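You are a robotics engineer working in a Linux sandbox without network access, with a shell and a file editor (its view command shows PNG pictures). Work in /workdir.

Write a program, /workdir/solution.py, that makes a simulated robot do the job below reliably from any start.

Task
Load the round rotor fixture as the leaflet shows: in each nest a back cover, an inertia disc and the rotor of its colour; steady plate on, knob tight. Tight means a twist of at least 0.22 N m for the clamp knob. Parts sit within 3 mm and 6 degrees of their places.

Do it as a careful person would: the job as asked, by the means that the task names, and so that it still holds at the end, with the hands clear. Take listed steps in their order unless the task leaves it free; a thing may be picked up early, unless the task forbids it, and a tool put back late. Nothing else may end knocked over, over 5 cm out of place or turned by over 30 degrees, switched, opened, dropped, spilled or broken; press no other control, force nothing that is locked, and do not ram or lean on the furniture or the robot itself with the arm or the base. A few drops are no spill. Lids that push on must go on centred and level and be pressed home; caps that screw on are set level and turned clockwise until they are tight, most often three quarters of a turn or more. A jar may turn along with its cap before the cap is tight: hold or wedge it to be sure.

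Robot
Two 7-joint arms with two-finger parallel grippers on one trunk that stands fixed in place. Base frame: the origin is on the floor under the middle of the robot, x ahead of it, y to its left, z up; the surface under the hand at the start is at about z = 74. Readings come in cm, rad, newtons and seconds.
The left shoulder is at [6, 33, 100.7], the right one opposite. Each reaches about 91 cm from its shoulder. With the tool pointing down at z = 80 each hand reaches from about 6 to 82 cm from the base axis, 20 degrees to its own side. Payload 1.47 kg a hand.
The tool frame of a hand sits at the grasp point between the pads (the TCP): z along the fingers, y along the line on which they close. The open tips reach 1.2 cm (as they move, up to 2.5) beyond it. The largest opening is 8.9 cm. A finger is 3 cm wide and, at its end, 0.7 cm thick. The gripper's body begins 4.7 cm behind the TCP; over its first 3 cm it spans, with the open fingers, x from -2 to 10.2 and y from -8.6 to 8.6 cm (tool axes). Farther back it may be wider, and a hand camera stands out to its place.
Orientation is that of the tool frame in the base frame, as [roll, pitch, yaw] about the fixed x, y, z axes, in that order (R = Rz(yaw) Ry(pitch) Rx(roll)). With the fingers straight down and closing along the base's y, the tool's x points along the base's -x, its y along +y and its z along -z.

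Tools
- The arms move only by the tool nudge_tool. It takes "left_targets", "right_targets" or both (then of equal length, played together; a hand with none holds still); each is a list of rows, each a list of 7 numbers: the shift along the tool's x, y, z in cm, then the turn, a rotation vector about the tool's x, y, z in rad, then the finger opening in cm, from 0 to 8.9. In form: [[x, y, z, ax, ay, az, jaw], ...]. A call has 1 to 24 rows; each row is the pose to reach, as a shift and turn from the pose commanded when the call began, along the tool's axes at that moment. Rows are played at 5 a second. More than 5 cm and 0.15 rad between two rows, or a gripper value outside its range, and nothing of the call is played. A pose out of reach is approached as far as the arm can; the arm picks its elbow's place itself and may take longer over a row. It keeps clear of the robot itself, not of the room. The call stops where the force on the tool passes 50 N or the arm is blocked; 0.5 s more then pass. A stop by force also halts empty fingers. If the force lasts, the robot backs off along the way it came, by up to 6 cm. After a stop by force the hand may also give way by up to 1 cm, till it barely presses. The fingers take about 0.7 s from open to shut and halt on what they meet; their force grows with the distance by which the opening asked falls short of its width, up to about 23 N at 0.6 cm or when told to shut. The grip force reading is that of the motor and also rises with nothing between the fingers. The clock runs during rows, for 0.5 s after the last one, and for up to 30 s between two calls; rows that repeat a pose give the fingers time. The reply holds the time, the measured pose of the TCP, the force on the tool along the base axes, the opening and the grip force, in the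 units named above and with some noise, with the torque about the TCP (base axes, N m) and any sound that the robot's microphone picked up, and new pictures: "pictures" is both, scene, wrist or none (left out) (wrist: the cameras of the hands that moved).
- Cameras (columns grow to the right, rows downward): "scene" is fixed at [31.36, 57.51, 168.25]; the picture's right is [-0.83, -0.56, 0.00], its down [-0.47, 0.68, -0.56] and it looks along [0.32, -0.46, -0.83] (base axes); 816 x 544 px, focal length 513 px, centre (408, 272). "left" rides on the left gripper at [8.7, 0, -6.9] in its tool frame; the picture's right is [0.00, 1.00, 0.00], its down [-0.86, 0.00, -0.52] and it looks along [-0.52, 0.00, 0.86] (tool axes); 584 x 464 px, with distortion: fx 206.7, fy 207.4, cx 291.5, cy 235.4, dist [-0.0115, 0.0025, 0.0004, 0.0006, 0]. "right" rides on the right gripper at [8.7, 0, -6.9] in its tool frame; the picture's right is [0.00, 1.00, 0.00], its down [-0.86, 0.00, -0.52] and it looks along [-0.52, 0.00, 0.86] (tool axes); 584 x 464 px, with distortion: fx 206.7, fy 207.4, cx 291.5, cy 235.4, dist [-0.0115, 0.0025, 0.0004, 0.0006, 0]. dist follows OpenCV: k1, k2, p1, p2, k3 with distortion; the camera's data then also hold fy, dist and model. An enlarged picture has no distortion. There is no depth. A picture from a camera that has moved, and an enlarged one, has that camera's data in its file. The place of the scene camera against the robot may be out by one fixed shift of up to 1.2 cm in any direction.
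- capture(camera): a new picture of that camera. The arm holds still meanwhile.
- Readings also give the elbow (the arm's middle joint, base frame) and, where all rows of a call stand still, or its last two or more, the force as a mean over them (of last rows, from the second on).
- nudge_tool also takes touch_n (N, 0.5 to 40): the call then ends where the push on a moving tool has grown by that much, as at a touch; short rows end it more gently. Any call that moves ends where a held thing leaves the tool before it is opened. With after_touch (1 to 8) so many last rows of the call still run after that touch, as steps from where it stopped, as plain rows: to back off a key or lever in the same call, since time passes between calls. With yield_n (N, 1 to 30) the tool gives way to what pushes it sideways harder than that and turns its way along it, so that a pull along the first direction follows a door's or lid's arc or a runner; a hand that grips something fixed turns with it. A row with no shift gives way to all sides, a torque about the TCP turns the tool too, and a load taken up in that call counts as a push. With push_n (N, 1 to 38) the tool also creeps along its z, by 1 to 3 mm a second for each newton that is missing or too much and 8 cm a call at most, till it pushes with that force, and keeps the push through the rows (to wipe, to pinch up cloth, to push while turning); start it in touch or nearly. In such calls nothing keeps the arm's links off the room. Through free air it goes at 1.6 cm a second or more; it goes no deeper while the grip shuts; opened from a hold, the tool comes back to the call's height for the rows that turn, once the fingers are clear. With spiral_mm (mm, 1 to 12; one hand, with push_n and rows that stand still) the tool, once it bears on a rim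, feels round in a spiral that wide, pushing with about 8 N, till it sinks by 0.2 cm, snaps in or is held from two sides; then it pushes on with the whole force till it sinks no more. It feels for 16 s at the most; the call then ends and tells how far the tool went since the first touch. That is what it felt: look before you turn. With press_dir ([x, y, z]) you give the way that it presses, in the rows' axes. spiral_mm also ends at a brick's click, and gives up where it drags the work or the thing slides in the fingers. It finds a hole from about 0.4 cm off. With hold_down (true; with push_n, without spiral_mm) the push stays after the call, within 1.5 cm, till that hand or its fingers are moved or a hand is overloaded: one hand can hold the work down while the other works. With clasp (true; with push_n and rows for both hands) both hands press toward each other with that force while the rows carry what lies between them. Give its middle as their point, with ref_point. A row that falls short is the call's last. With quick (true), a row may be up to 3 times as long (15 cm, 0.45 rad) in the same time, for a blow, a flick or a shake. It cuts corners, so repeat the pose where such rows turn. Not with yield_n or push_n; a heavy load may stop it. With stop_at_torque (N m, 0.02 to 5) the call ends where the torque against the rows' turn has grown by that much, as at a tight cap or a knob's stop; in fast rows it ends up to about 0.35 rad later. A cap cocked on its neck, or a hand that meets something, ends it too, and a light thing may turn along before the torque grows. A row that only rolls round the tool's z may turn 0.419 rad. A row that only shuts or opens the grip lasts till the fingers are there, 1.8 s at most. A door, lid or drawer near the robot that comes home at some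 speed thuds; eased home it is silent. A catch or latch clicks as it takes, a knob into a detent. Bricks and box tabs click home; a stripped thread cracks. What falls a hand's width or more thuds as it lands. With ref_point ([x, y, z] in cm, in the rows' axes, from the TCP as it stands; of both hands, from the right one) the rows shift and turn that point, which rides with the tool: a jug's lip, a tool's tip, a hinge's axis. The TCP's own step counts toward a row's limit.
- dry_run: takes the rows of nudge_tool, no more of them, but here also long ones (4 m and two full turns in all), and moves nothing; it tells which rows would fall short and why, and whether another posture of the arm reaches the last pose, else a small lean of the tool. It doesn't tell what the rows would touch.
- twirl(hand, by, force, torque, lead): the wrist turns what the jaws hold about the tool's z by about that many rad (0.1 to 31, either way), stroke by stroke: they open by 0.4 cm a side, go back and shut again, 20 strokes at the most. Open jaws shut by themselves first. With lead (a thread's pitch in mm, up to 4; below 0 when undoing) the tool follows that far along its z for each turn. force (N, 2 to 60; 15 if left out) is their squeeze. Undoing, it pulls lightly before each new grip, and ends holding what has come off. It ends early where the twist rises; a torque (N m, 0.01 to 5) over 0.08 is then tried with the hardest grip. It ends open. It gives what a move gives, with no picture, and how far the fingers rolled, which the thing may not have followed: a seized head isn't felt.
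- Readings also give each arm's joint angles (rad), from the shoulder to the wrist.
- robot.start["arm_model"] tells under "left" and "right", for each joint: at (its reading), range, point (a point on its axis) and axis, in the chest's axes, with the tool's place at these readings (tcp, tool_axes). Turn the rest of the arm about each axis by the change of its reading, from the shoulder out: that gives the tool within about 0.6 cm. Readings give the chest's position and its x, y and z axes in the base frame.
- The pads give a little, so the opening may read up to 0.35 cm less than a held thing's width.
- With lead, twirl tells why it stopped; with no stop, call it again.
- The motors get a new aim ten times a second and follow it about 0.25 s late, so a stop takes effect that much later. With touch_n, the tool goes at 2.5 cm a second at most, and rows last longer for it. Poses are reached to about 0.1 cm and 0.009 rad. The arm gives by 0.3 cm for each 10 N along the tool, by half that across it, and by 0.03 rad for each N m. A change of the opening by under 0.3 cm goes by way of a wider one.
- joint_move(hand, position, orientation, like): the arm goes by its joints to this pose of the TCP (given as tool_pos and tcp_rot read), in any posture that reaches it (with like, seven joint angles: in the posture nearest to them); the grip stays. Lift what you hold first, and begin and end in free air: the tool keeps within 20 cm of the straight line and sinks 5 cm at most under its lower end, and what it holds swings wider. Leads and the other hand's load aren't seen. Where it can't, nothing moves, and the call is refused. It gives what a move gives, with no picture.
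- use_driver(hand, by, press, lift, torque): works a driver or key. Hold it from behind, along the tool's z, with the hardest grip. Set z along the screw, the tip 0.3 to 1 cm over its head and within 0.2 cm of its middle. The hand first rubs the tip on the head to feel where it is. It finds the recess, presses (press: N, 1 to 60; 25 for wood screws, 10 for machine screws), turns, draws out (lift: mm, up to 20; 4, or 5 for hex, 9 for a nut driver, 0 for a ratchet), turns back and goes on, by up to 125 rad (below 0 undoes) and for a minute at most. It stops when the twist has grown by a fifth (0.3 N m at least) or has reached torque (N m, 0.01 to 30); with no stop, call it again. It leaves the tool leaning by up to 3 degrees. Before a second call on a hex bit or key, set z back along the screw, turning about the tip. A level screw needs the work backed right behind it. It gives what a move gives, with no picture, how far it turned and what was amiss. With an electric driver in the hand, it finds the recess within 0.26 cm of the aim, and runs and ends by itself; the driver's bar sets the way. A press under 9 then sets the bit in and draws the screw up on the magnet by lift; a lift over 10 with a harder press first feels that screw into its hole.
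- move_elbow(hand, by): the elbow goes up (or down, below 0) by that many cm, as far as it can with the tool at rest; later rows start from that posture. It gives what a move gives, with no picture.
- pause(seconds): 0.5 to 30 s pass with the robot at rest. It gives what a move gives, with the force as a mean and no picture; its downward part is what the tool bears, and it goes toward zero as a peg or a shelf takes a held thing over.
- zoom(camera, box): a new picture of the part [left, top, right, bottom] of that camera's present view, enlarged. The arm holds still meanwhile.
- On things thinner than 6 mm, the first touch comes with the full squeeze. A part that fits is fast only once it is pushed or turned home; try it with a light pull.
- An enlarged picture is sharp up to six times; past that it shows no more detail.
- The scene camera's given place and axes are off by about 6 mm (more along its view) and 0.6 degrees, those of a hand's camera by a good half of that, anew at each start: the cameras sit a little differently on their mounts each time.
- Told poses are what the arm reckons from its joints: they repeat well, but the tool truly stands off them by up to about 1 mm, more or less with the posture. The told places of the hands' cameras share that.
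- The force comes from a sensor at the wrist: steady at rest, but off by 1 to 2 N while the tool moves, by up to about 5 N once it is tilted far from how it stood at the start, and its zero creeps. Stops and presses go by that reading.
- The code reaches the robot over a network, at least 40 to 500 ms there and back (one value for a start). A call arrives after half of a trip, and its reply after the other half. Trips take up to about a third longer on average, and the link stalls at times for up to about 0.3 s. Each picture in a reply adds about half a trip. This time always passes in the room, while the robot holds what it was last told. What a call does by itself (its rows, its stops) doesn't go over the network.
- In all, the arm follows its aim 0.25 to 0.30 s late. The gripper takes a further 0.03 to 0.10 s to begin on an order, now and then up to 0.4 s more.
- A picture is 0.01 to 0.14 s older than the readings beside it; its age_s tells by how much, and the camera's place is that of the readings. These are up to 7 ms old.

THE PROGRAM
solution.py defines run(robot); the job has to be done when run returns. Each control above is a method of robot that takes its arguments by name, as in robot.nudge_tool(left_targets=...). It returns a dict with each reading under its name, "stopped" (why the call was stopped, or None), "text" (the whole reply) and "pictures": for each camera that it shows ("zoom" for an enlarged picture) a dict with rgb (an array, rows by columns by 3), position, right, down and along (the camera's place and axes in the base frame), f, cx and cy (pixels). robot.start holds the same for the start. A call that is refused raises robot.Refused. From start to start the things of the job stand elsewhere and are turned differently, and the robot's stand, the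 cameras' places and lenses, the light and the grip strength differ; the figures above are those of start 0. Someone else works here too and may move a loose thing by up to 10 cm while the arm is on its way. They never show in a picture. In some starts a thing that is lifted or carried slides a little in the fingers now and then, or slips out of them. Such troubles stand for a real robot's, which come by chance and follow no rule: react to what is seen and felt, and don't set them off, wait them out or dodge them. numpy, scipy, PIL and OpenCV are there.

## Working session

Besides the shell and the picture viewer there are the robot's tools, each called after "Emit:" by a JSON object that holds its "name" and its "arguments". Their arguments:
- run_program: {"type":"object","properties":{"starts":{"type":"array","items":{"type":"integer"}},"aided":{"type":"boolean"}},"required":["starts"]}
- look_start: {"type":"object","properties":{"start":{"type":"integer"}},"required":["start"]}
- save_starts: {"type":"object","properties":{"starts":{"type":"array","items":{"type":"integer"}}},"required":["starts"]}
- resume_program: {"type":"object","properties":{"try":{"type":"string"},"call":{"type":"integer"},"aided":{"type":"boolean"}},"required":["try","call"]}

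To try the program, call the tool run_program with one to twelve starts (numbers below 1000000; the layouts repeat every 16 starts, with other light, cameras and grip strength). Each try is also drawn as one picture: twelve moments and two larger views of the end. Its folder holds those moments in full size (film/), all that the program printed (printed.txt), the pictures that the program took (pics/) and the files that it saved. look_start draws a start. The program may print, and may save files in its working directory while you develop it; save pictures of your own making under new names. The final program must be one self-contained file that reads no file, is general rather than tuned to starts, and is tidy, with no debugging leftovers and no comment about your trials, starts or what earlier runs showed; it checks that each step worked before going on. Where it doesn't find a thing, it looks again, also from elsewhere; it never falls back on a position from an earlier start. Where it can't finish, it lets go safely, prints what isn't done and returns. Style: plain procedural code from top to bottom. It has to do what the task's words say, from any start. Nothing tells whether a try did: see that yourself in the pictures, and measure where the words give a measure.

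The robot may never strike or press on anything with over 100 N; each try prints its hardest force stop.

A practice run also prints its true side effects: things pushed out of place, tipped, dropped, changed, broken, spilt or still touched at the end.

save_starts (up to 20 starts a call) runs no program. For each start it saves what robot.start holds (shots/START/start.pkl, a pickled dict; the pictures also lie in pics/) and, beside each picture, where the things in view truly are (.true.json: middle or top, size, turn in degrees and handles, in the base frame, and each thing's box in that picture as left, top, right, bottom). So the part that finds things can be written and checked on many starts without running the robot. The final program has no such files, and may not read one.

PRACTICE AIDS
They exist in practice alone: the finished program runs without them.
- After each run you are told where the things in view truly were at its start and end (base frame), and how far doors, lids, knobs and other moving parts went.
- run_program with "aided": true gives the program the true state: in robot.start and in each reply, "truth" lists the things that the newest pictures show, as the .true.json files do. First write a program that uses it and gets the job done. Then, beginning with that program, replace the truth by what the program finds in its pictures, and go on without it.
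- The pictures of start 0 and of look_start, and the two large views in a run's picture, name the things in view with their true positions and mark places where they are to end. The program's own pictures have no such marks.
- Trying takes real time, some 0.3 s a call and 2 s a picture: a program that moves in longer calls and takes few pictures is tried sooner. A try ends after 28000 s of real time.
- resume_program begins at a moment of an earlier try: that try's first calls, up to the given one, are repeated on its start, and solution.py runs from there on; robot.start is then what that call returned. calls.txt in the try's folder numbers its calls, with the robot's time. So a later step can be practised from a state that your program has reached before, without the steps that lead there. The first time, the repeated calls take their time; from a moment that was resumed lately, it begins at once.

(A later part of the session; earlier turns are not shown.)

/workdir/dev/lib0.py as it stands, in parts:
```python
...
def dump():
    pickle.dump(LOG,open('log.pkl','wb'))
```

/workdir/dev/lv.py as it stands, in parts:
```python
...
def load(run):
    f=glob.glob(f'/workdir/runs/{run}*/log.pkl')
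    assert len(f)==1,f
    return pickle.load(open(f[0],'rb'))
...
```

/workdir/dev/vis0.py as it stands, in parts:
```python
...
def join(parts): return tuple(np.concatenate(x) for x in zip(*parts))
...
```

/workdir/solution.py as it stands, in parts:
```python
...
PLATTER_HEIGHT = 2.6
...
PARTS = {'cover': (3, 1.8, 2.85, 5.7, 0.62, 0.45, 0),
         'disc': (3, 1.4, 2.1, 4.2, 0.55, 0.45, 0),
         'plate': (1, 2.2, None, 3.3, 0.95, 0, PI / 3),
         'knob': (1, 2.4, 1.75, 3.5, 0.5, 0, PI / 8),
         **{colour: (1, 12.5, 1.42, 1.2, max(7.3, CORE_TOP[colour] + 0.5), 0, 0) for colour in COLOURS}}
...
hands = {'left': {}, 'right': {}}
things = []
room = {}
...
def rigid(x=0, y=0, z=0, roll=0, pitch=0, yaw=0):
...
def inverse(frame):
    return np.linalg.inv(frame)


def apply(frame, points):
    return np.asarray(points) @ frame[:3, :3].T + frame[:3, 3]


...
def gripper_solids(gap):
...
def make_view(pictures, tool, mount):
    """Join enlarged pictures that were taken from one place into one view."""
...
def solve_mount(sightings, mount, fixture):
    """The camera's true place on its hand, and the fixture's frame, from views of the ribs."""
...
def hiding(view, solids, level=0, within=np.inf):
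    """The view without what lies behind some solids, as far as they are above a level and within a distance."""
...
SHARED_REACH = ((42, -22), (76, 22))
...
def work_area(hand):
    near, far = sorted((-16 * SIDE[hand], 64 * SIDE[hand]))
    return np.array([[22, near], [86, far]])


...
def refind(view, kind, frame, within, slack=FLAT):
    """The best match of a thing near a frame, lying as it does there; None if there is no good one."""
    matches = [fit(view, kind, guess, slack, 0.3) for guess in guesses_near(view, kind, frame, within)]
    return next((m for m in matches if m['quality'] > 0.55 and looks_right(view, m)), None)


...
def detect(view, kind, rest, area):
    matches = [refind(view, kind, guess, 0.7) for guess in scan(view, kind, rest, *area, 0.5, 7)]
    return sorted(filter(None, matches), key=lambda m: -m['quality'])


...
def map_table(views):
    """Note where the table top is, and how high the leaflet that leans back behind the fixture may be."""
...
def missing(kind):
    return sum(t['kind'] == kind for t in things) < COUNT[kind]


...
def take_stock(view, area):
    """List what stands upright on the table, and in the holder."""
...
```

View /tmp/a.png

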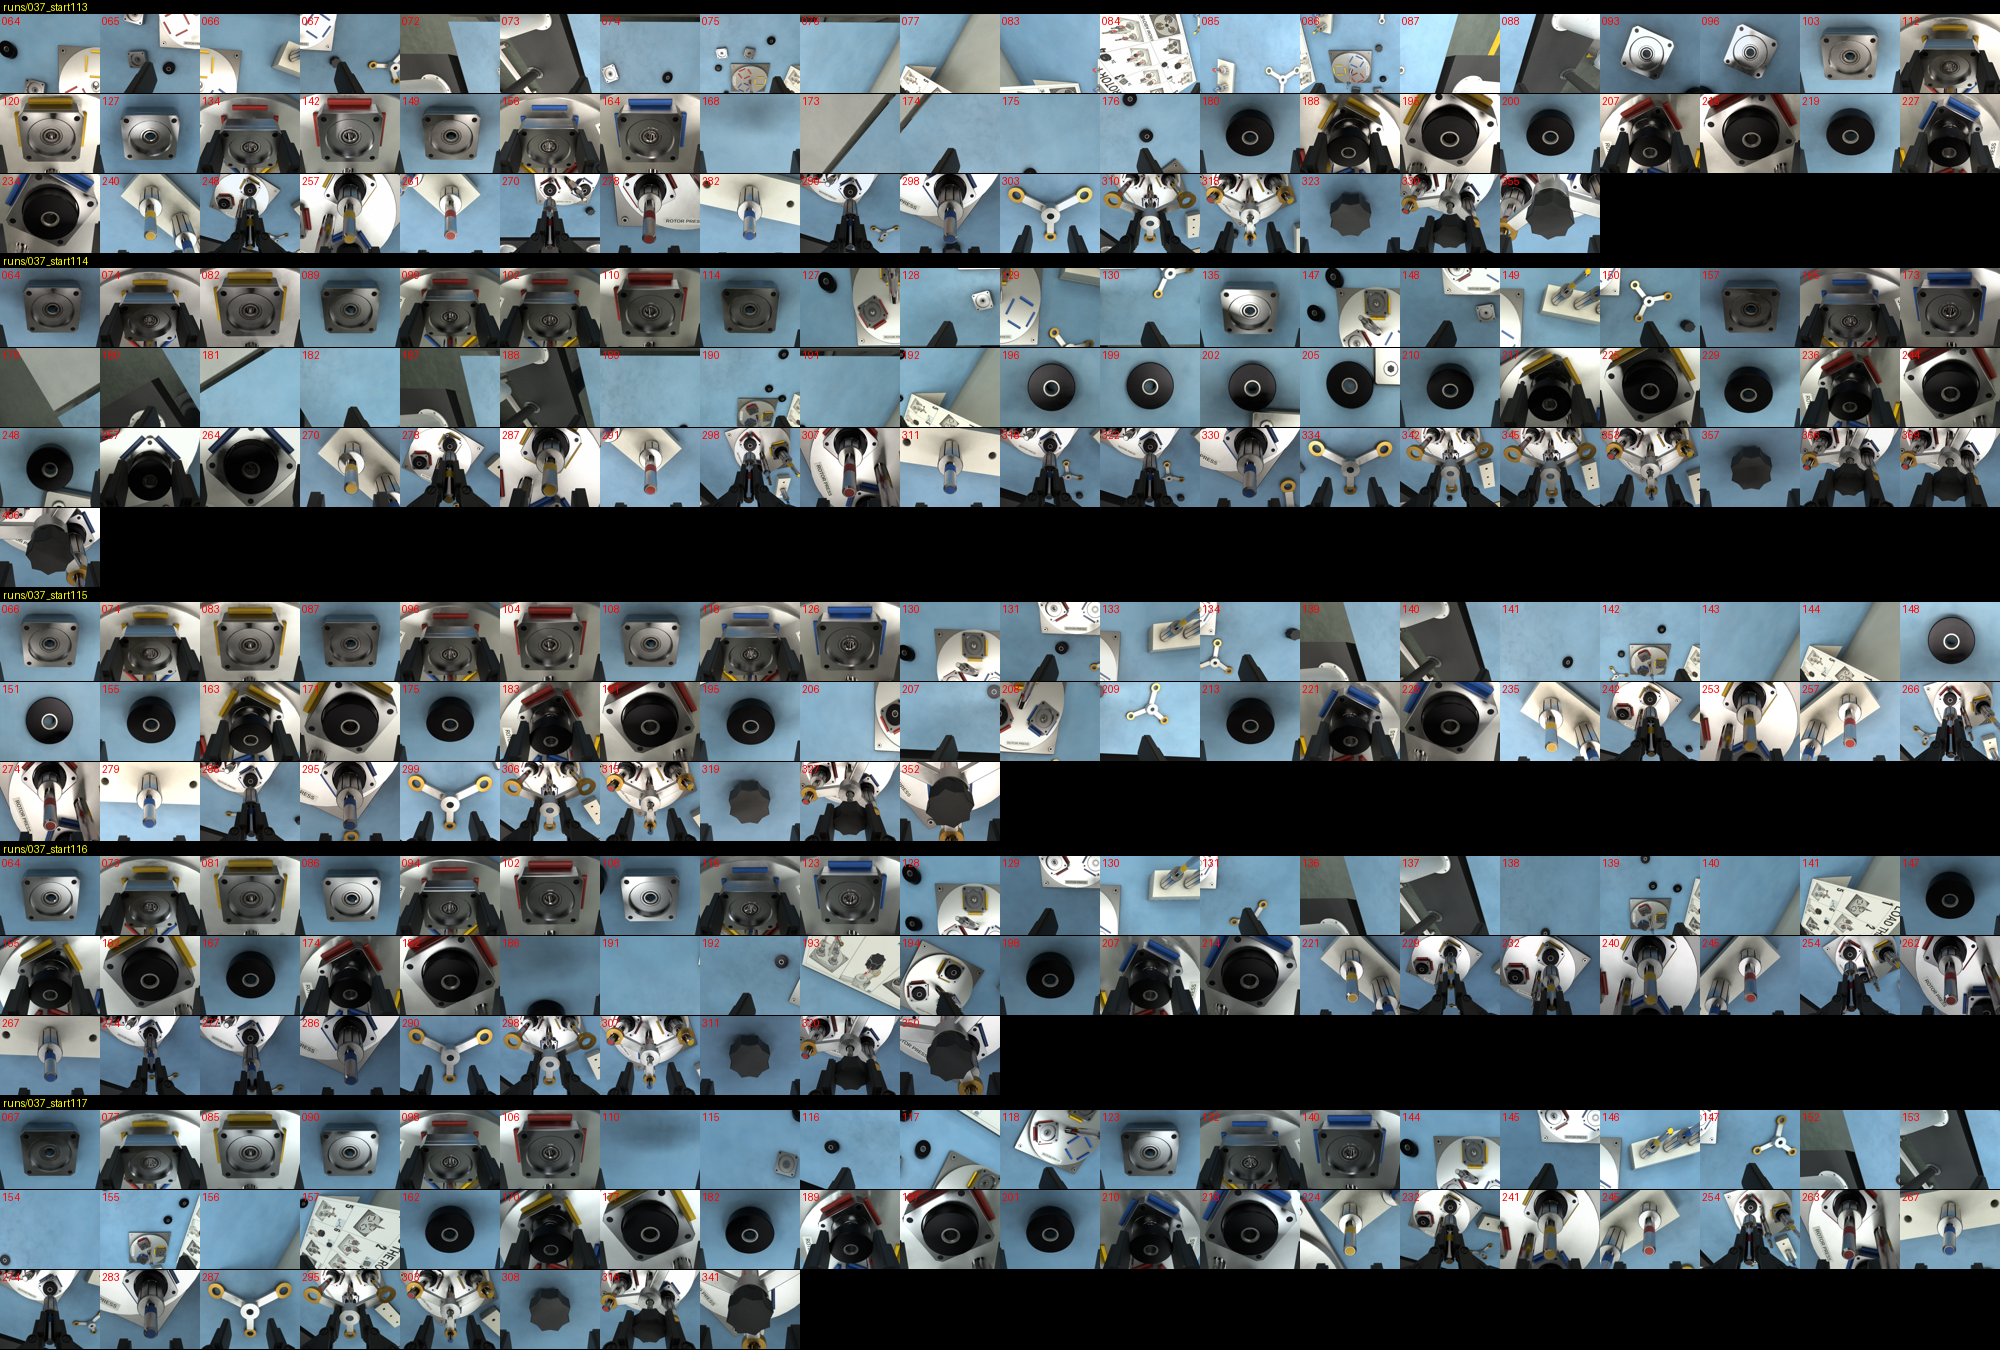

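View /tmp/b.png

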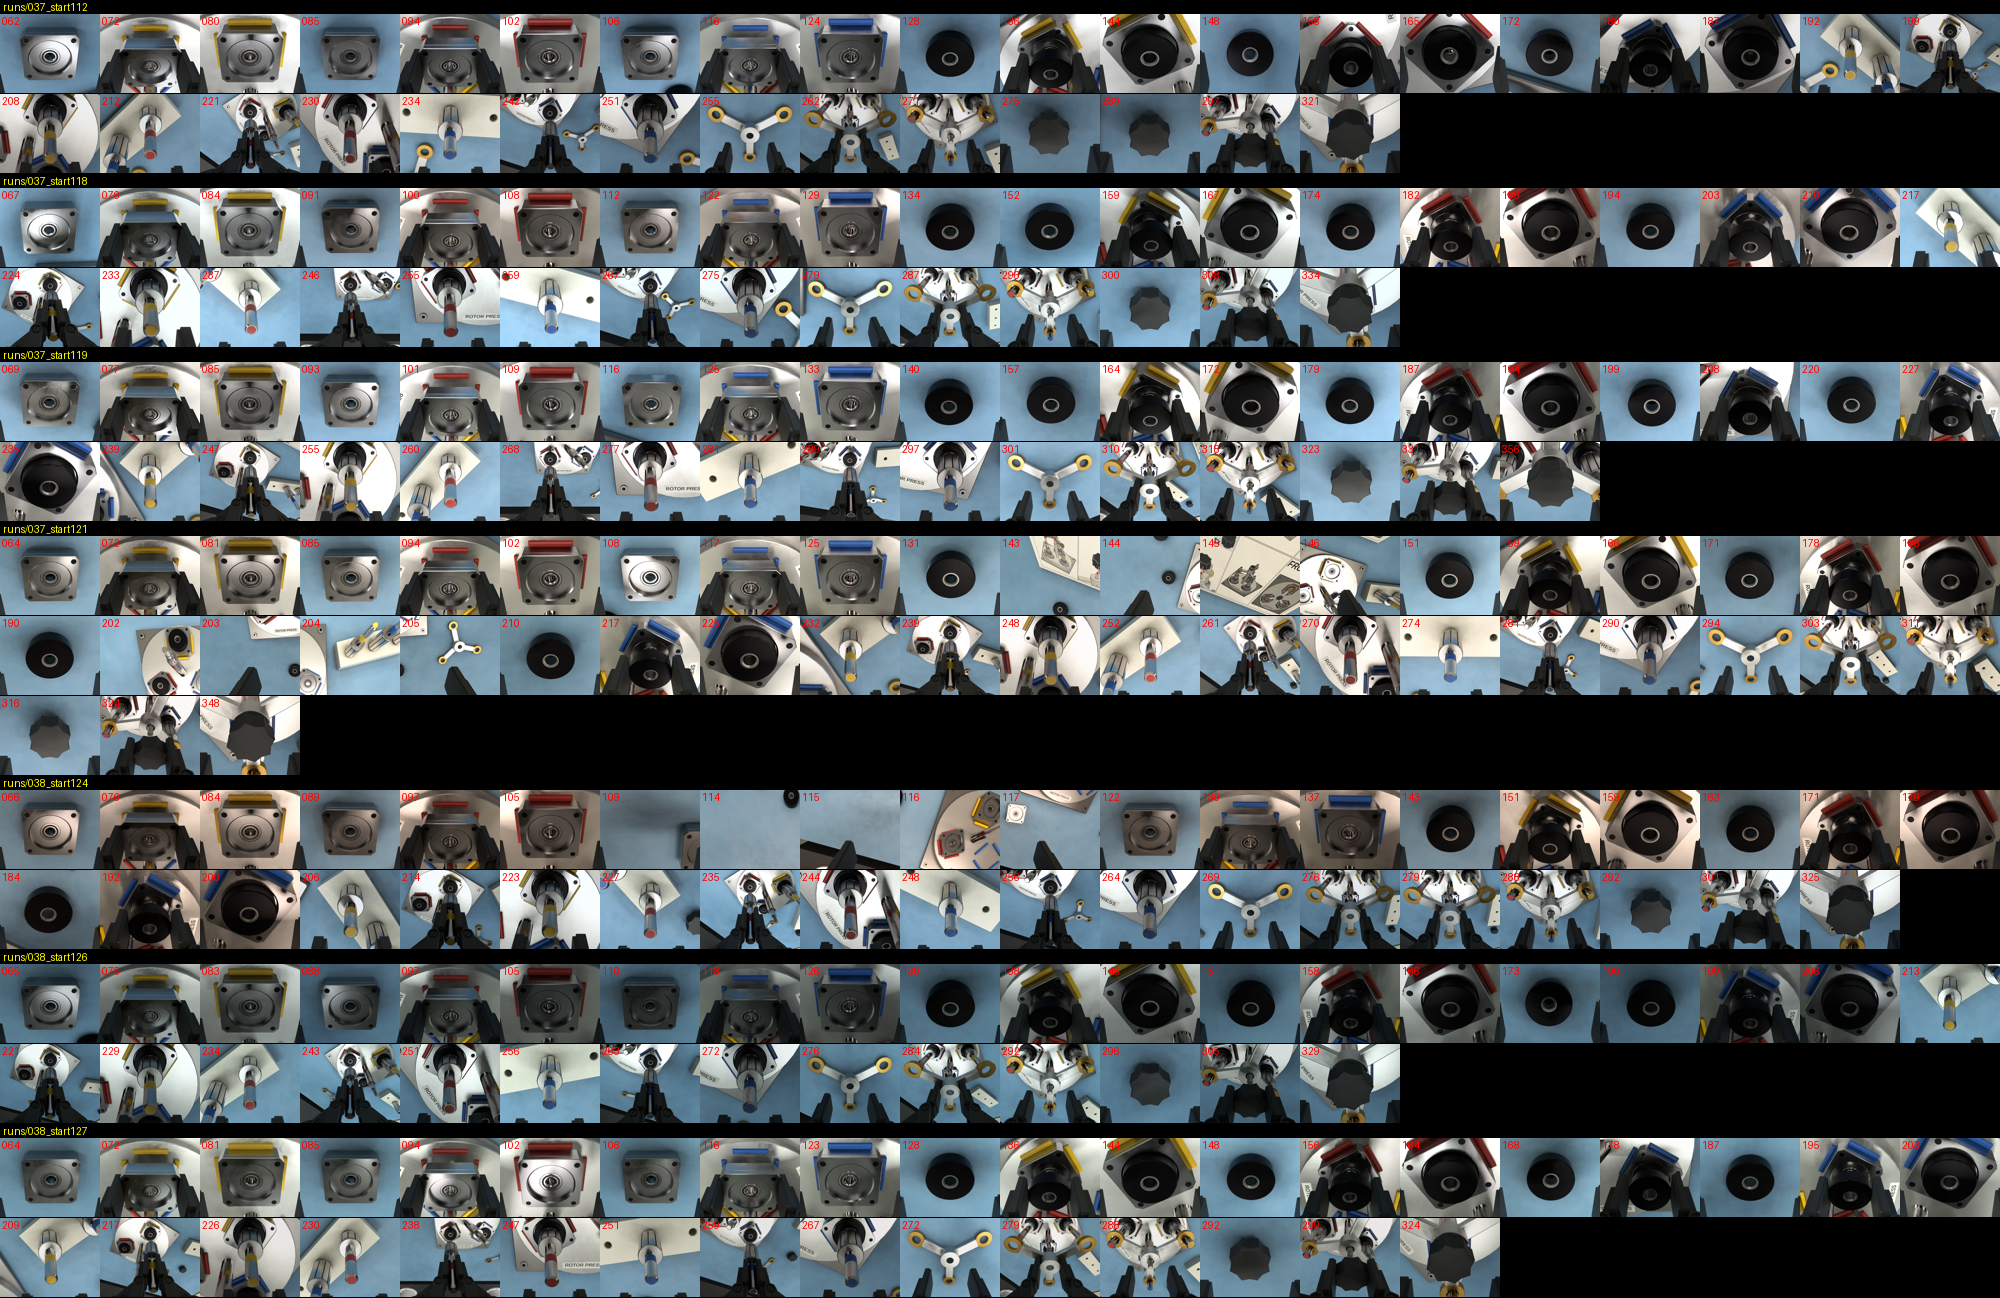

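```bash
cd /workdir && sed -n 1,50p solution.py; sed -n 320,482p solution.py; sed -n 1464,1496p solution.py; cat dev/t_common.py | head -60; nproc
```

```text
"""Load the round rotor fixture: covers, discs, rotors, steady plate, clamp knob.

Lengths are in cm, angles in rad and twists in N m. A part's frame has its origin in
the middle of its underside and z along its axis. A hand's pose is [x, y, z, roll,
pitch, yaw]; its yaw is the side on which the camera stands and is never wrapped.
"""
from itertools import product

import cv2
import numpy as np
from scipy.optimize import least_squares
from scipy.spatial.transform import Rotation

PI = np.pi
UP = np.array([0, 0, 1.0])
SIDE = {'left': 1, 'right': -1}
COLOURS = ('yellow', 'red', 'blue')
NEST_RADIUS = 6.6
PLATTER_HEIGHT = 2.6
POST_SHOULDER = 10.2
STUD_TOP = 13.85
TIGHT = 0.22
STUB_LENGTH, STUB_WIDTH = 2.4, 0.8
CORE_TOP = {'yellow': 6.8, 'red': 5.8, 'blue': 7.8}

# For each kind of part: how many there are, its height, how high its axis is when it lies on its side,
# the width at which it is gripped, how far above its underside the fingertips end, how far behind
# their middle its axis stays, and by how much the hand is turned against it.
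PARTS = {'cover': (3, 1.8, 2.85, 5.7, 0.62, 0.45, 0),
         'disc': (3, 1.4, 2.1, 4.2, 0.55, 0.45, 0),
         'plate': (1, 2.2, None, 3.3, 0.95, 0, PI / 3),
         'knob': (1, 2.4, 1.75, 3.5, 0.5, 0, PI / 8),
         **{colour: (1, 12.5, 1.42, 1.2, max(7.3, CORE_TOP[colour] + 0.5), 0, 0) for colour in COLOURS}}
COUNT, HEIGHT, RADIUS, WIDTH, GRIP_HEIGHT, INSET, TURN = (
    {kind: row[k] for kind, row in PARTS.items()} for k in range(7))

BRIGHT = np.array([1, 1, 1]) / 3
DARK = -BRIGHT
EITHER = np.zeros(3)
WARM = np.array([1.0, 0, -1])
TINT = {'yellow': np.array([0.5, 0.5, -1]), 'red': np.array([1, -0.5, -0.5]),
        'blue': np.array([-0.7, -0.3, 1])}

readings = {}
hands = {'left': {}, 'right': {}}
things = []
room = {}


# Geometry


def make_view(pictures, tool, mount):
    """Join enlarged pictures that were taken from one place into one view."""
    focal = pictures[0]['f']
    corners = [(np.array([[0, 0], p['rgb'].shape[1::-1]]) - [p['cx'], p['cy']]) * focal / p['f'] for p in pictures]
    centre = -np.min(corners, axis=(0, 1))
    size = tuple(np.round(np.max(corners, axis=(0, 1)) + centre).astype(int).tolist())
    image = np.zeros((size[1], size[0], 3), np.float32)
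    hidden = np.ones(image.shape[:2], np.uint8)
    for p in pictures:
        scale = focal / p['f']
        warp = np.c_[scale * np.eye(2), centre - scale * np.array([p['cx'], p['cy']])]
        covered = cv2.warpAffine(np.ones(p['rgb'].shape[:2], np.float32), warp, size) > 0.99
        image[covered] = cv2.warpAffine(p['rgb'].astype(np.float32), warp, size)[covered]
        hidden[covered] = 0
    return {'image': cv2.GaussianBlur(image, (0, 0), 0.8), 'hidden': hidden, 'focal': focal, 'centre': centre,
            'tool': tool, 'camera': tool @ mount}


def project(view, points):
    local = (points - view['camera'][:3, 3]) @ view['camera'][:3, :3]
    return view['centre'] + view['focal'] * local[..., :2] / np.maximum(local[..., 2:], 0.5)


def pixels_per_cm(view, point):
    return view['focal'] / max((point - view['camera'][:3, 3]) @ view['camera'][:3, 2], 3)


def sample(image, places, outside=0):
    grid = places.astype(np.float32).reshape(len(places), -1, 2)
    values = cv2.remap(image, grid, None, cv2.INTER_LINEAR, borderValue=(outside,) * 3)
    return values.reshape(places.shape[:-1] + image.shape[2:])


def expected_edges(view, kind, frame):
    """A thing's edge points in the base frame, their normals in the picture and their shades."""
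    edges = moved(frame, edges_of(kind, apply(inverse(frame), view['camera'][:3, 3]), frame[2, :3]))
    along = project(view, edges[:, :3] + 0.01 * edges[:, 3:6]) - project(view, edges[:, :3])
    along /= np.linalg.norm(along, axis=1, keepdims=True) + 1e-9
    return edges[:, :3], np.c_[along[:, 1], -along[:, 0]], edges[:, 6:]


def scan(view, kind, rest, low, high, step, count):
    """The best places of a thing that lies in the pose `rest`, over all shifts in a box and all turns.

    A thing on its side is turned by no more than a quarter turn either way.
    """
    low, high = np.array(low, float), np.array(high, float)
    blur = 0.3 * step * pixels_per_cm(view, np.r_[(low + high) / 2, rest[2, 3]])
    shades = np.log(cv2.GaussianBlur(view['image'], (0, 0), blur) + 12)
    shades[view['hidden'] > 0] = np.nan
    period, radius = SYMMETRY.get(kind, (2 * PI, 0)) if rest[2, 2] ** 2 > 0.5 else (PI, 4)
    yaws = wrap(np.linspace(0, period, int(period * radius / (1.2 * step)) + 1, endpoint=False), period)
    tiles = np.ceil((high - low) / 11).astype(int)
    size = (high - low) / tiles
    dx, dy = np.meshgrid(*[np.arange(-s / 2, (s + step) / 2, step) for s in size])
    shifts = np.c_[dx.ravel(), dy.ravel(), np.zeros(dx.size)]
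    found = []
    for tile in np.ndindex(*tiles):
        middle = low + (np.array(tile) + 0.5) * size
        for yaw in yaws:
            frame = rigid(*middle, yaw=yaw) @ rest
            points, normals, weights = expected_edges(view, kind, frame)
            offsets = 0.6 * step * pixels_per_cm(view, points.mean(0)) * normals
            alive = shifts
            for every, keep in ((len(points) // 14 | 1, 40), (1, 2)):
                places = project(view, points[::every] + alive[:, None])
                left, right = (sample(shades, places + way * offsets[::every], np.nan) for way in (1, -1))
                rise = left - right
                votes = np.where(weights[::every].any(1), np.einsum('snc,nc->sn', rise, weights[::every]),
                                 abs(rise).mean(2) - 0.05)
                scores = np.nan_to_num(votes / 0.2).clip(-1, 1).mean(1)
                order = np.argsort(-scores)[:keep]
                alive = alive[order]
            found += [(scores[k], rigid(*shift) @ frame) for k, shift in zip(order, alive)]
    best = []
    for score, frame in sorted(found, key=lambda f: -f[0]):
        if len(best) < count and score > 0.2 and all(apart(frame[:, 3], other[:, 3]) > 2 for other in best):
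            best.append(frame)
    return best


def nearest_edges(view, points, normals, weights, reach):
    """For each point the place of the strongest fitting edge along its normal, and whether there is one."""
    places = project(view, points)
    steps = np.arange(-reach - 2, reach + 2.1, 0.5)
    across = places[:, None] + steps[:, None] * normals[:, None]
    along = normals[:, None, ::-1] * [1.5, -1.5]
    colours = sum(sample(view['image'], across + k * along) for k in (-1, 0, 1)) / 3
    change = (colours[:, 4:] - colours[:, :-4]) / (colours.mean(1, keepdims=True) + 10)
    rise = np.einsum('nsc,nc->ns', change, weights)
    either = ~weights.any(axis=1)
    rise[either] = abs(change[either]).mean(2)
    steps = steps[2:-2]
    peak = (rise[:, 1:-1] >= rise[:, 2:]) & (rise[:, 1:-1] >= rise[:, :-2])
    best = np.argmax((rise * np.exp(-0.5 * (steps / reach) ** 2))[:, 1:-1] * peak, axis=1)
    rows = np.arange(len(best))
    a, b, c = (rise[rows, best + k] for k in range(3))
    shift = steps[best + 1] + 0.5 * np.clip(0.5 * (a - c) / np.minimum(a - 2 * b + c, -1e-6), -1, 1)
    in_sight = sample(view['hidden'], places[:, None], 1)[:, 0] == 0
    return places + shift[:, None] * normals, in_sight & peak[rows, best] & (b > 0.05), in_sight


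def fit(view, kind, guess, slack, doubt):
    """Fit a thing's edges to a view, from a guess that is good to `doubt` cm.

    `slack` tells how far it may shift and turn in the base axes. The result holds its frame and
    the share of the edges in sight that were found where they belong.
    """
    slack = np.array(slack, float)
    middle = expected_edges(view, kind, guess)[0].mean(0)
    pivot = rigid(*apply(guess, apply(inverse(guess), middle) * UP))
    scale = pixels_per_cm(view, middle)
    change = np.zeros(6)

    def frame_for(values):
        return pivot @ rigid(*values) @ inverse(pivot) @ guess

    for reach in np.tile(np.geomspace(max(doubt * scale, 2.5), 2, 4), 2):
        frame = frame_for(change)
        points, normals, weights = expected_edges(view, kind, frame)
        seen, good, in_sight = nearest_edges(view, points, normals, weights, reach)
        own, seen, normals = apply(inverse(frame), points[good]), seen[good], normals[good]

        def misses(values):
            return ((project(view, apply(frame_for(values), own)) - seen) * normals).sum(1)

        for _ in range(3):
            miss = misses(change)
            slope = np.stack([misses(change + 1e-5 * e) - miss for e in np.eye(6)], axis=1) / 1e-5
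            trust = 1 / (1 + (4 * miss / reach) ** 2)
            change = change - np.linalg.solve(slope.T @ (slope * trust[:, None]) + np.diag(slack ** -2),
                                              slope.T @ (trust * miss) + change / slack ** 2)
    close = abs(misses(change)) < max(0.8, 0.035 * scale)
    return {'kind': kind, 'frame': frame_for(change), 'quality': close.sum() / max(in_sight.sum(), 0.6 * len(points)),
            'support': close.sum() - 0.6 * (in_sight.sum() - close.sum()),
            'points': own[close], 'seen': seen[close], 'normals': normals[close]}


def solve_mount(sightings, mount, fixture):
    """The camera's true place on its hand, and the fixture's frame, from views of the ribs."""
    def frames(values):
        return mount @ rigid(*values[:6]), fixture @ rigid(*values[6:9], yaw=values[9])

    def misses(values):
        camera, frame = frames(values)
        rows = [((project(dict(view, camera=view['tool'] @ camera), apply(frame, match['points'])) - match['seen'])
                 * match['normals']).sum(1) for view, match in sightings]
        return np.concatenate(rows + [values * [4, 4, 4, 200, 200, 200, 0, 0, 10, 0]])

    solution = least_squares(misses, np.zeros(10), x_scale=[1, 1, 1, 0.03, 0.03, 0.03, 1, 1, 1, 0.1])
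    return *frames(solution.x), np.median(abs(solution.fun))


# Where the hands can go

CELL = 0.25
MAP_CORNER = np.array([10, -80])
MAP_SHAPE = (400, 640)
UPPER_ARM, FOREARM = 29.3, 35.1
STEEPEST = 1.0
WRIST = np.r_[drum(6.5, -4, -4), drum(3.5, -7, -7)]
# The job

def get_ready(robot):
    note(robot.start)
    room.update({'table': 74.0, 'backdrop': 0, 'bad poses': []})
    for hand, state in hands.items():
        lens = robot.start['pictures'][hand]
        camera = rigid(*lens['position'])
        camera[:3, :3] = Rotation.from_matrix(np.c_[lens['right'], lens['down'], lens['along']]).as_matrix()
        state.update(aim=measured(hand), jaw=8.9, load=None, lens=lens, mount=inverse(rigid(*measured(hand))) @ camera)
    for hand in hands:
        move(robot, hand, [lookout(hand, 0)])
    find_fixture(robot)
    for hand, state in hands.items():
        if 'overview' not in state:
            state['overview'] = overview(robot, hand, work_area(hand))
    map_table([state['overview'] for state in hands.values()])
    for hand in ('right', 'left'):
        calibrate(robot, hand)
    room['fixture'] = hands['left']['fixture']
    room['table'] = np.mean([state['fixture'][2, 3] for state in hands.values()]) - PLATTER_HEIGHT
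    map_table([state['overview'] for state in hands.values()])
    for hand, state in hands.items():
        take_stock(state['overview'], work_area(hand))


def stand_clear(robot):
    for hand in sorted(hands, key=lambda h: hands[h]['aim'][2]):
        if hands[hand]['load']:
            set_down(robot, hand)
        park(robot, hand)


import pickle, glob, time, sys
exec(open('/workdir/src/a_head.py').read()+open('/workdir/src/b_models.py').read()+open('/workdir/src/c_vision.py').read())
np.set_printoptions(precision=3,suppress=True,linewidth=170)
M0=np.array([[0,-.856,-.517,8.67],[1,0,0,0],[0,-.517,.856,-6.92],[0,0,0,1.]]); U,_,V=np.linalg.svd(M0[:3,:3]); M0[:3,:3]=U@V
FLAT=[1,1,1e-3,1e-4,1e-4,.3]
def draw(view,kind,frame,im=None,col=(0,255,0)):
    if im is None: im=(255*(view['image']/255).clip(0,1)**.75).astype(np.uint8).copy()
    for u in project(view,expected_edges(view,kind,frame)[0]):
        if abs(u).max()<1e4: cv2.circle(im,tuple(np.round(u).astype(int).tolist()),1,col,-1)
    return im
def sheet(ims,cols,size=None,out='/tmp/a.png'):
    size=size or ims[0].shape[1::-1]
    ims=[cv2.resize(i,size,interpolation=cv2.INTER_AREA) for i in ims]; ims+=[ims[0]*0]*(-len(ims)%cols)
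    cv2.imwrite(out,np.vstack([np.hstack(ims[i:i+cols]) for i in range(0,len(ims),cols)])[...,::-1])
FILES=sorted(glob.glob('/workdir/runs/01[12]_*/log.pkl'))
2
```

```bash
cd /workdir && cat > dev/t_stock.py <<'E'
import sys, glob, json, time, pickle, os
exec(open(os.environ.get('SOL','/workdir/solution.py')).read())
np.set_printoptions(precision=2,suppress=True,linewidth=170)
M0=np.array([[0,-.856,-.517,8.67],[1,0,0,0],[0,-.517,.856,-6.92],[0,0,0,1.]]); U,_,V=np.linalg.svd(M0[:3,:3]); M0[:3,:3]=U@V
def groups(d):
    out=[]
    for f in sorted(glob.glob(d+'/pics/*_zoom.json')):
        p=json.load(open(f)); p['file']=f[:-4]+'png'; p['n']=int(os.path.basename(f)[:3])
        if out and out[-1][-1]['n']==p['n']-1: out[-1].append(p)
        else: out.append([p])
    return out
def view_of(g,mount,gap=8.88):
    for p in g: p['rgb']=cv2.imread(p['file'])[...,::-1]
    p=g[0]; cam=rigid(*p['position']); cam[:3,:3]=Rotation.from_matrix(np.c_[p['right'],p['down'],p['along']]).as_matrix()
    tool=cam@inverse(M0)
    v=make_view(g,tool,mount)
    return hiding(v,[apply(tool,s) for s in gripper_solids(gap)[:-1]])
def prepare(d):
    things.clear(); room.clear(); room.update({'table':74.0,'backdrop':0,'bad poses':[]})
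    G=groups(d)
    cache='/tmp/cal_'+os.path.basename(d)+'.pkl'
    for h,g in zip(hands,G): hands[h].clear(); hands[h].update(mount=M0,overview=view_of(g,M0),load=None)
    if os.path.exists(cache): C=pickle.load(open(cache,'rb'))
    else:
        room['fixture']=detect(hands['left']['overview'],'fixture',rigid(z=74+PLATTER_HEIGHT),SHARED_REACH)[0]['frame']
        C={}
        for h,gs in (('right',G[2:6]),('left',G[6:10])):
            views=[hands[h]['overview']]+[view_of(g,M0) for g in gs]
            s=[(v,refind(v,'fixture',room['fixture'],2,(1,1,1,.03,.03,.1))) for v in views]
            C[h]=solve_mount([x for x in s if x[1]],M0,room['fixture'])
        pickle.dump(C,open(cache,'wb'))
    for h,st in hands.items():
        st['mount'],st['fixture'],_=C[h]; st['overview']['camera']=st['overview']['tool']@st['mount']
    room['fixture']=hands['left']['fixture']
    room['table']=np.mean([s['fixture'][2,3] for s in hands.values()])-PLATTER_HEIGHT
    map_table([s['overview'] for s in hands.values()])
    return G
if __name__=='__main__':
    for d in sys.argv[1:]:
        prepare(d); t=time.time()
        for h,st in hands.items(): take_stock(st['overview'],work_area(h))
        print(os.path.basename(d),'%.0fs'%(time.time()-t),'table %.2f'%room['table'],'MISSING',[k for k in PARTS if missing(k)],' '.join('%s(%.1f,%.1f)%.2f'%(t['kind'],*t['frame'][:2,3],t['quality']) for t in sorted(things,key=lambda t:t['kind'])),flush=True)
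E
export OMP_NUM_THREADS=1; (python3 dev/t_stock.py runs/037_start11[2-9] > /tmp/o1 2>&1 &  python3 dev/t_stock.py runs/037_start12* runs/038_start1* > /tmp/o2 2>&1; wait); cat /tmp/o1 /tmp/o2
```

```text
037_start112 30s table 74.04 MISSING [] blue(65.2,-28.2)0.82 cover(66.8,22.6)1.00 cover(55.8,33.1)1.00 cover(60.8,43.3)0.99 disc(34.0,33.3)0.99 disc(59.3,18.5)0.97 disc(73.5,-2.6)0.80 holder(65.2,-28.0)0.77 knob(77.3,-27.2)0.94 plate(51.3,-22.4)0.89 red(65.0,-34.2)0.71 yellow(65.3,-22.2)0.80
037_start113 29s table 74.02 MISSING [] blue(67.1,-35.3)0.82 cover(38.9,39.5)0.97 cover(57.1,14.3)0.89 cover(42.3,14.4)0.88 disc(63.2,38.2)0.99 disc(67.8,21.4)0.90 disc(39.5,3.9)0.84 holder(67.1,-35.2)0.83 knob(43.3,-17.7)1.00 plate(42.7,-37.7)0.84 red(65.7,-41.1)0.77 yellow(68.6,-29.4)0.86
037_start114 32s table 74.11 MISSING ['disc'] blue(70.8,-30.1)0.86 cover(60.7,41.8)0.86 cover(62.0,27.3)0.72 cover(57.0,15.2)0.71 disc(71.7,31.4)0.68 disc(68.6,13.5)0.82 holder(70.8,-30.1)0.85 knob(42.0,-39.5)0.91 plate(50.6,-25.1)0.92 red(69.9,-36.0)0.79 yellow(71.7,-24.1)0.83
037_start115 32s table 74.16 MISSING ['disc'] blue(69.1,-28.1)0.83 cover(49.1,32.4)0.84 cover(52.6,20.6)0.79 cover(43.1,19.1)0.76 disc(63.3,39.5)0.83 disc(41.9,5.8)0.80 holder(69.1,-28.1)0.85 knob(48.2,-35.9)0.88 plate(37.6,-11.3)0.90 red(69.9,-34.0)0.79 yellow(68.3,-22.1)0.79
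037_start116 29s table 74.06 MISSING [] blue(70.1,-28.0)0.82 cover(51.7,43.2)0.88 cover(52.2,18.5)0.83 cover(68.2,27.3)0.73 disc(54.4,33.1)0.81 disc(64.1,17.9)0.67 disc(71.9,18.3)0.67 holder(70.0,-27.9)0.73 knob(54.3,-42.5)0.91 plate(35.8,-24.5)0.91 red(70.3,-34.0)0.77 yellow(69.8,-22.0)0.88
037_start117 29s table 74.10 MISSING ['disc'] blue(67.3,-22.8)0.77 cover(54.1,45.2)0.94 cover(52.1,31.9)0.84 cover(51.6,20.0)0.83 disc(36.9,35.2)0.86 holder(67.3,-22.7)0.77 knob(55.5,-48.3)0.95 plate(48.3,-30.5)0.88 red(68.9,-28.6)0.74 yellow(65.7,-17.0)0.79
037_start118 29s table 74.02 MISSING [] blue(75.0,-32.7)0.86 cover(54.6,24.0)0.94 cover(72.2,38.5)0.92 cover(53.9,13.3)0.84 disc(49.3,39.3)0.98 disc(66.3,27.4)0.89 disc(67.5,14.8)0.75 holder(75.1,-32.5)0.73 knob(56.1,-49.8)0.98 plate(56.7,-24.3)0.86 red(73.7,-38.6)0.80 yellow(76.4,-26.8)0.92
037_start119 29s table 74.06 MISSING [] blue(65.3,-32.4)0.77 cover(63.7,30.6)1.00 cover(63.9,8.9)0.91 cover(54.4,9.2)0.88 disc(42.2,28.2)1.00 disc(66.1,20.6)0.89 disc(74.5,12.4)0.78 holder(65.3,-32.4)0.88 knob(69.8,-49.0)1.00 plate(42.0,-32.4)0.91 red(67.4,-38.1)0.80 yellow(63.3,-26.8)0.70
037_start120 30s table 74.10 MISSING [] blue(73.9,-29.7)0.79 cover(59.3,32.2)1.00 cover(51.6,13.6)0.88 cover(66.1,13.9)0.86 disc(77.1,34.1)0.94 disc(74.3,25.3)0.89 disc(45.6,-10.8)0.75 holder(73.9,-29.7)0.83 knob(59.7,-20.7)1.00 plate(46.3,-26.5)0.87 red(76.0,-35.3)0.86 yellow(71.9,-24.0)0.79
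Traceback (most recent call last):
  File "/workdir/dev/t_stock.py", line 40, in <module>
    prepare(d); t=time.time()
    ~~~~~~~^^^
  File "/workdir/dev/t_stock.py", line 25, in prepare
    room['fixture']=detect(hands['left']['overview'],'fixture',rigid(z=74+PLATTER_HEIGHT),SHARED_REACH)[0]['frame']
                    ~~~~~~~~~~~~~~~~~~~~~~~~~~~~~~~~~~~~~~~~~~~~~~~~~~~~~~~~~~~~~~~~~~~~~~~~~~~~~~~~~~~^^^
IndexError: list index out of range
```

Emit:
{"name": "save_starts", "arguments": {"starts": [112,113,114,115,116,117,118,119,120,121,122,123,124,125,126,127]}}

```text
shots/112: start.pkl, pics/000_scene.true.json, pics/000_right.true.json, pics/000_left.true.json
shots/113: start.pkl, pics/000_scene.true.json, pics/000_right.true.json, pics/000_left.true.json
shots/114: start.pkl, pics/000_scene.true.json, pics/000_right.true.json, pics/000_left.true.json
shots/115: start.pkl, pics/000_scene.true.json, pics/000_right.true.json, pics/000_left.true.json
shots/116: start.pkl, pics/000_scene.true.json, pics/000_right.true.json, pics/000_left.true.json
shots/117: start.pkl, pics/000_scene.true.json, pics/000_right.true.json, pics/000_left.true.json
shots/118: start.pkl, pics/000_scene.true.json, pics/000_right.true.json, pics/000_left.true.json
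shots/119: start.pkl, pics/000_scene.true.json, pics/000_right.true.json, pics/000_left.true.json
shots/120: start.pkl, pics/000_scene.true.json, pics/000_right.true.json, pics/000_left.true.json
shots/121: start.pkl, pics/000_scene.true.json, pics/000_right.true.json, pics/000_left.true.json
shots/122: start.pkl, pics/000_scene.true.json, pics/000_right.true.json, pics/000_left.true.json
shots/123: start.pkl, pics/000_scene.true.json, pics/000_right.true.json, pics/000_left.true.json
shots/124: start.pkl, pics/000_scene.true.json, pics/000_right.true.json, pics/000_left.true.json
shots/125: start.pkl, pics/000_scene.true.json, pics/000_right.true.json, pics/000_left.true.json
shots/126: start.pkl, pics/000_scene.true.json, pics/000_right.true.json, pics/000_left.true.json
shots/127: start.pkl, pics/000_scene.true.json, pics/000_right.true.json, pics/000_left.true.json
```

```bash
cd /workdir && python3 - <<'E'
s=open('dev/t_stock.py').read()
s=s.replace("room['fixture']=detect(hands['left']['overview'],'fixture',rigid(z=74+PLATTER_HEIGHT),SHARED_REACH)[0]['frame']","room['fixture']=[m for h in hands for m in detect(hands[h]['overview'],'fixture',rigid(z=74+PLATTER_HEIGHT),SHARED_REACH)][0]['frame']")
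open('dev/t_stock.py','w').write(s)
E
export OMP_NUM_THREADS=1; (python3 dev/t_stock.py runs/037_start121 runs/038_start12[234] > /tmp/o1 2>&1 &  python3 dev/t_stock.py runs/038_start12[567] > /tmp/o2 2>&1; wait); cat /tmp/o1 /tmp/o2; sed -n 136,238p solution.py; python3 -c "
import json; print(json.load(open('shots/117/pics/000_scene.true.json')))" | cut -c1-700
```

```text
037_start121 25s table 74.13 MISSING ['cover', 'disc', 'plate', 'knob', 'yellow', 'red', 'blue'] cover(67.3,15.9)0.88 disc(34.5,22.0)0.87 disc(56.6,12.4)0.85
numpy/_core/fromnumeric.py:3860: RuntimeWarning: Mean of empty slice.
  return _methods._mean(a, axis=axis, dtype=dtype,
numpy/_core/_methods.py:144: RuntimeWarning: invalid value encountered in scalar divide
  ret = ret.dtype.type(ret / rcount)
038_start122 28s table 74.14 MISSING ['knob', 'yellow', 'red', 'blue'] cover(51.8,29.9)0.97 cover(55.7,50.8)0.97 cover(72.0,31.6)0.94 disc(60.5,29.0)0.99 disc(44.6,51.6)0.99 disc(73.4,20.6)0.85 plate(46.9,-9.4)0.91
038_start123 27s table 73.98 MISSING ['red'] blue(62.2,-24.9)0.74 cover(72.6,22.8)0.94 cover(56.4,38.4)0.92 cover(50.6,23.3)0.75 disc(65.0,29.2)0.86 disc(65.3,40.4)0.86 disc(60.2,21.3)0.80 holder(62.2,-24.9)0.88 knob(50.5,-18.1)0.98 plate(63.8,-43.4)0.85 yellow(63.3,-19.0)0.79
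038_start124 27s table 73.99 MISSING ['cover', 'disc', 'plate', 'knob', 'yellow', 'red', 'blue'] disc(74.4,11.5)0.78
038_start125 29s table 74.09 MISSING ['cover'] blue(64.9,-19.1)0.85 cover(47.4,48.6)0.88 cover(58.5,38.2)0.86 disc(45.3,37.2)0.83 disc(69.6,29.5)0.75 disc(57.1,48.0)0.75 holder(64.9,-19.1)0.85 knob(53.0,-32.7)0.98 plate(37.1,-16.6)0.82 red(63.2,-24.8)0.85 yellow(66.7,-13.3)0.89
numpy/_core/fromnumeric.py:3860: RuntimeWarning: Mean of empty slice.
  return _methods._mean(a, axis=axis, dtype=dtype,
numpy/_core/_methods.py:144: RuntimeWarning: invalid value encountered in scalar divide
  ret = ret.dtype.type(ret / rcount)
038_start126 26s table 74.03 MISSING ['disc', 'plate', 'knob', 'yellow', 'red', 'blue'] cover(65.7,41.1)0.94 cover(44.3,17.5)0.76 cover(59.6,21.7)0.73 disc(61.5,32.9)0.76 disc(68.7,20.0)0.72
038_start127 24s table 74.47 MISSING ['cover', 'disc', 'plate', 'knob', 'yellow', 'red', 'blue'] disc(75.2,11.5)0.75 disc(43.0,15.7)0.67


def cover_edges(eye, up):
    if seen_from_side(eye, up):
        side = rigid(yaw=round(facing(eye, 1)[0] / (PI / 2)) * PI / 2)
        return moved(side, np.r_[line([2.85, -2.4, 0.02], [2.85, 2.4, 0.02], WARM, 12),
                                 line([2.85, 2.4, 1.78], [2.85, -2.4, 1.78], WARM, 12),
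                                 line([2.85, 2.4, 0.1], [2.85, 2.4, 1.7], EITHER, 5),
                                 line([2.85, -2.4, 1.7], [2.85, -2.4, 0.1], EITHER, 5),
                                 line([2.85, -2.4, 1.28], [2.85, 2.4, 1.28], DARK, 8)])
    bearing_height = 1.29 if eye[2] > 0 else 1.8
    edges = [arc(bearing_height * UP, 0.873, DARK, 12), arc(bearing_height * UP, 0.698, BRIGHT, 12)]
    for side in range(4):
        turn = rigid(yaw=side * PI / 2)
        edges += [moved(turn, line([2.82, -half, 1.8], [2.82, half, 1.8], shade, 5))
                  for half, shade in ((2.4, WARM), (2, EITHER))]
        if eye[2] > 0:
            edges.append(moved(turn, arc([2.25, 2.25, 1.8], 0.255, DARK, 12)))
    return moved(rigid() if eye[2] > 0 else turned_over('cover'), np.concatenate(edges))


def disc_edges(eye, up):
    face = rigid() if eye[2] > 0.7 else turned_over('disc')
    a, half = facing(apply(face, eye), 2.1)
    if seen_from_side(eye, up):
        return moved(face, np.r_[arc(0 * UP, 2.03, DARK, 16, a, half), arc(1.4 * UP, 2.03, BRIGHT, 16, a, half),
                                 flanks(apply(face, eye), 2.096, 0.2, 1.2, DARK, 5)])
    return moved(face, np.r_[arc(1.4 * UP, 0.71, BRIGHT, 32), arc(1.4 * UP, 0.581, DARK, 12, a, 1.2),
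                             arc(1.3 * UP, 2.096, DARK, 28, a + PI, PI - half),
                             arc(0.07 * UP, 2.096, DARK, 16, a, half)])


def behind_star(eye, points, low, high):
    """For each point, whether the line of sight through it meets the knob's star-shaped grip."""
    rays = (points - eye) / np.linalg.norm(points - eye, axis=1, keepdims=True)
    enter, leave = (((z - points[:, 2]) / (rays[:, 2] + 1e-9)).clip(-4, 4) for z in (low, high))
    x, y, z = (points + np.linspace(enter, leave, 25)[..., None] * rays).T
    radius = 1.892 - 0.296 * abs(wrap(np.arctan2(y, x), PI / 4)) / (PI / 8)
    return ((np.hypot(x, y) < radius) & (low - 0.01 < z) & (z < high + 0.01)).any(axis=1)


def knob_edges(eye):
    slope = (eye[2] - 1.5) / (apart(eye, UP) + 1e-6)
    low, high = 0.6 + 0.12 * min(1, abs(slope)), 2.37
    shade = DARK + 0.5 * WARM
    corners = [(1.596 if k % 2 else 1.892) * toward(k * PI / 8) for k in range(3)]
    lobe = [line(a + z * UP, b + z * UP, shade, 4) for a, b in zip(corners, corners[1:]) for z in (low, high)]
    if abs(slope) < 1.2:
        lobe.append(line(corners[0] + 0.9 * UP, corners[0] + 2.2 * UP, shade, 5))
    edges = np.concatenate([moved(rigid(yaw=k * PI / 4), np.concatenate(lobe)) for k in range(8)])
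    points = edges[:, :3]
    left = np.cross(eye - points, edges[:, 3:6])
    left *= 0.04 / np.linalg.norm(left, axis=1, keepdims=True)
    outline = 1 * behind_star(eye, points + left, low, high) - behind_star(eye, points - left, low, high)
    edges[:, 6:] *= outline[:, None]
    a, _ = facing(eye, 1)
    if slope < -0.25:
        past_boss = apart((points + (eye - points) * points[:, 2:] / (points[:, 2:] - eye[2])).T, UP) > 1.15
        return np.r_[edges[(outline != 0) & past_boss], arc(0.04 * UP, 1.09, EITHER, 16),
                     arc(0.06 * UP, 0.43, BRIGHT, 10)]
    if slope < 0.3:
        return np.r_[edges[outline != 0], arc(0.03 * UP, 1.1, EITHER, 8, a, 0.9),
                     flanks(eye, 1.1, 0.05, 0.4, EITHER, 2)]
    return edges[outline != 0]


def plate_edges(eye):
    edges = [arc(2.2 * UP, 0.617, DARK, 12), arc(2.2 * UP, 1.648, BRIGHT + WARM, 8, facing(eye, 1)[0] + PI, 1.3)]
    centre = np.array([NEST_RADIUS, 0, 0.72])
    for arm in range(3):
        turn = rigid(yaw=arm * 2 * PI / 3)
        a, half = facing(apply(inverse(turn), eye) - centre, 1.39)
        rim = arc(centre, 1.39, TINT['yellow'], 24, 0, 2.3)
        rim[(rim[:, :3] - centre) @ toward(a) > 1.39 * np.cos(half), 2] = 0.2
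        edges.append(moved(turn, np.r_[rim, arc(centre, 0.68, -TINT['yellow'], 8, a, 1.2),
                                       line([5, 0.74, 0.72], [2.4, 0.74, 0.72], BRIGHT + WARM, 4),
                                       line([2.4, -0.74, 0.72], [5, -0.74, 0.72], BRIGHT + WARM, 4)]))
    return np.concatenate(edges)


def rotor_edges(eye, up, colour):
    a, half = facing(eye, 0.6)
    tint = TINT[colour]
    edges = [flanks(eye, 0.609, 8.5, 9.6, tint, 4), arc(8.4 * UP, 0.609, tint, 8, a, 0.7 * half),
             arc(9.81 * UP, 0.609, -tint, 8, a, 0.7 * half), flanks(eye, 1.42, 3, CORE_TOP[colour] - 0.4, EITHER, 6),
             arc(2.93 * UP, 1.42, EITHER, 10, a, 0.7 * facing(eye, 1.42)[1])]
    if eye[2] > 14:
        edges.append(arc(12.5 * UP, 0.418, tint, 20))
    if up[2] < 0.7:
        edges += [flanks(eye, 0.6, 10, 12.3, EITHER, 4), flanks(eye, 0.4, 0.2, 2, EITHER, 4),
                  arc(0.05 * UP, 0.4, WARM, 3, a, 0.6), arc(12.4 * UP, 0.6, -WARM, 3, a, 0.6)]
    return np.concatenate(edges)


def holder_edges(eye):
    corners = np.array([[9, -3, 0], [9, 3, 0], [-9, 3, 0], [-9, -3, 0], [9, -3, 0]])
    edges = []
    for a, b in zip(corners, corners[1:]):
        lift = 0.05 * UP if np.cross(b - a, UP) @ (eye - a) > 0 else 2.87 * UP
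        edges.append(line(a + lift, b + lift, WARM, int(apart(a, b))))
    return np.concatenate(edges)


{'time_s': 0.0, 'things': [{'name': 'small back cover', 'centre': [51.6, 20.1, 74.9], 'size': [5.7, 5.7, 1.8], 'yaw': -84.0, 'tilt': 0, 'foot_top_z': [74.0, 75.8], 'box': [376, 227, 396, 241]}, {'name': 'small inertia disc', 'centre': [66.9, 19.2, 74.7], 'size': [4.2, 4.2, 1.4], 'yaw': -170.0, 'tilt': 0, 'foot_top_z': [74.0, 75.4], 'box': [424, 202, 440, 217]}, {'name': 'red banded short rotor', 'centre': [68.9, -28.4, 80.8], 'size': [2.9, 2.9, 12.5], 'yaw': -74.0, 'tilt': 0, 'foot_top_z': [74.6, 87.1], 'box': [542, 297, 556, 327]}, {'name': 'small back cover', 'centre': [52.1, 32.0, 74.9], 'size': [5.7, 5.7, 1.8], 'yaw': -68.0, 'tilt': 0, 'foot_top_z': [74.0, 75.8], 'box': [348, 189, 369, 2
```

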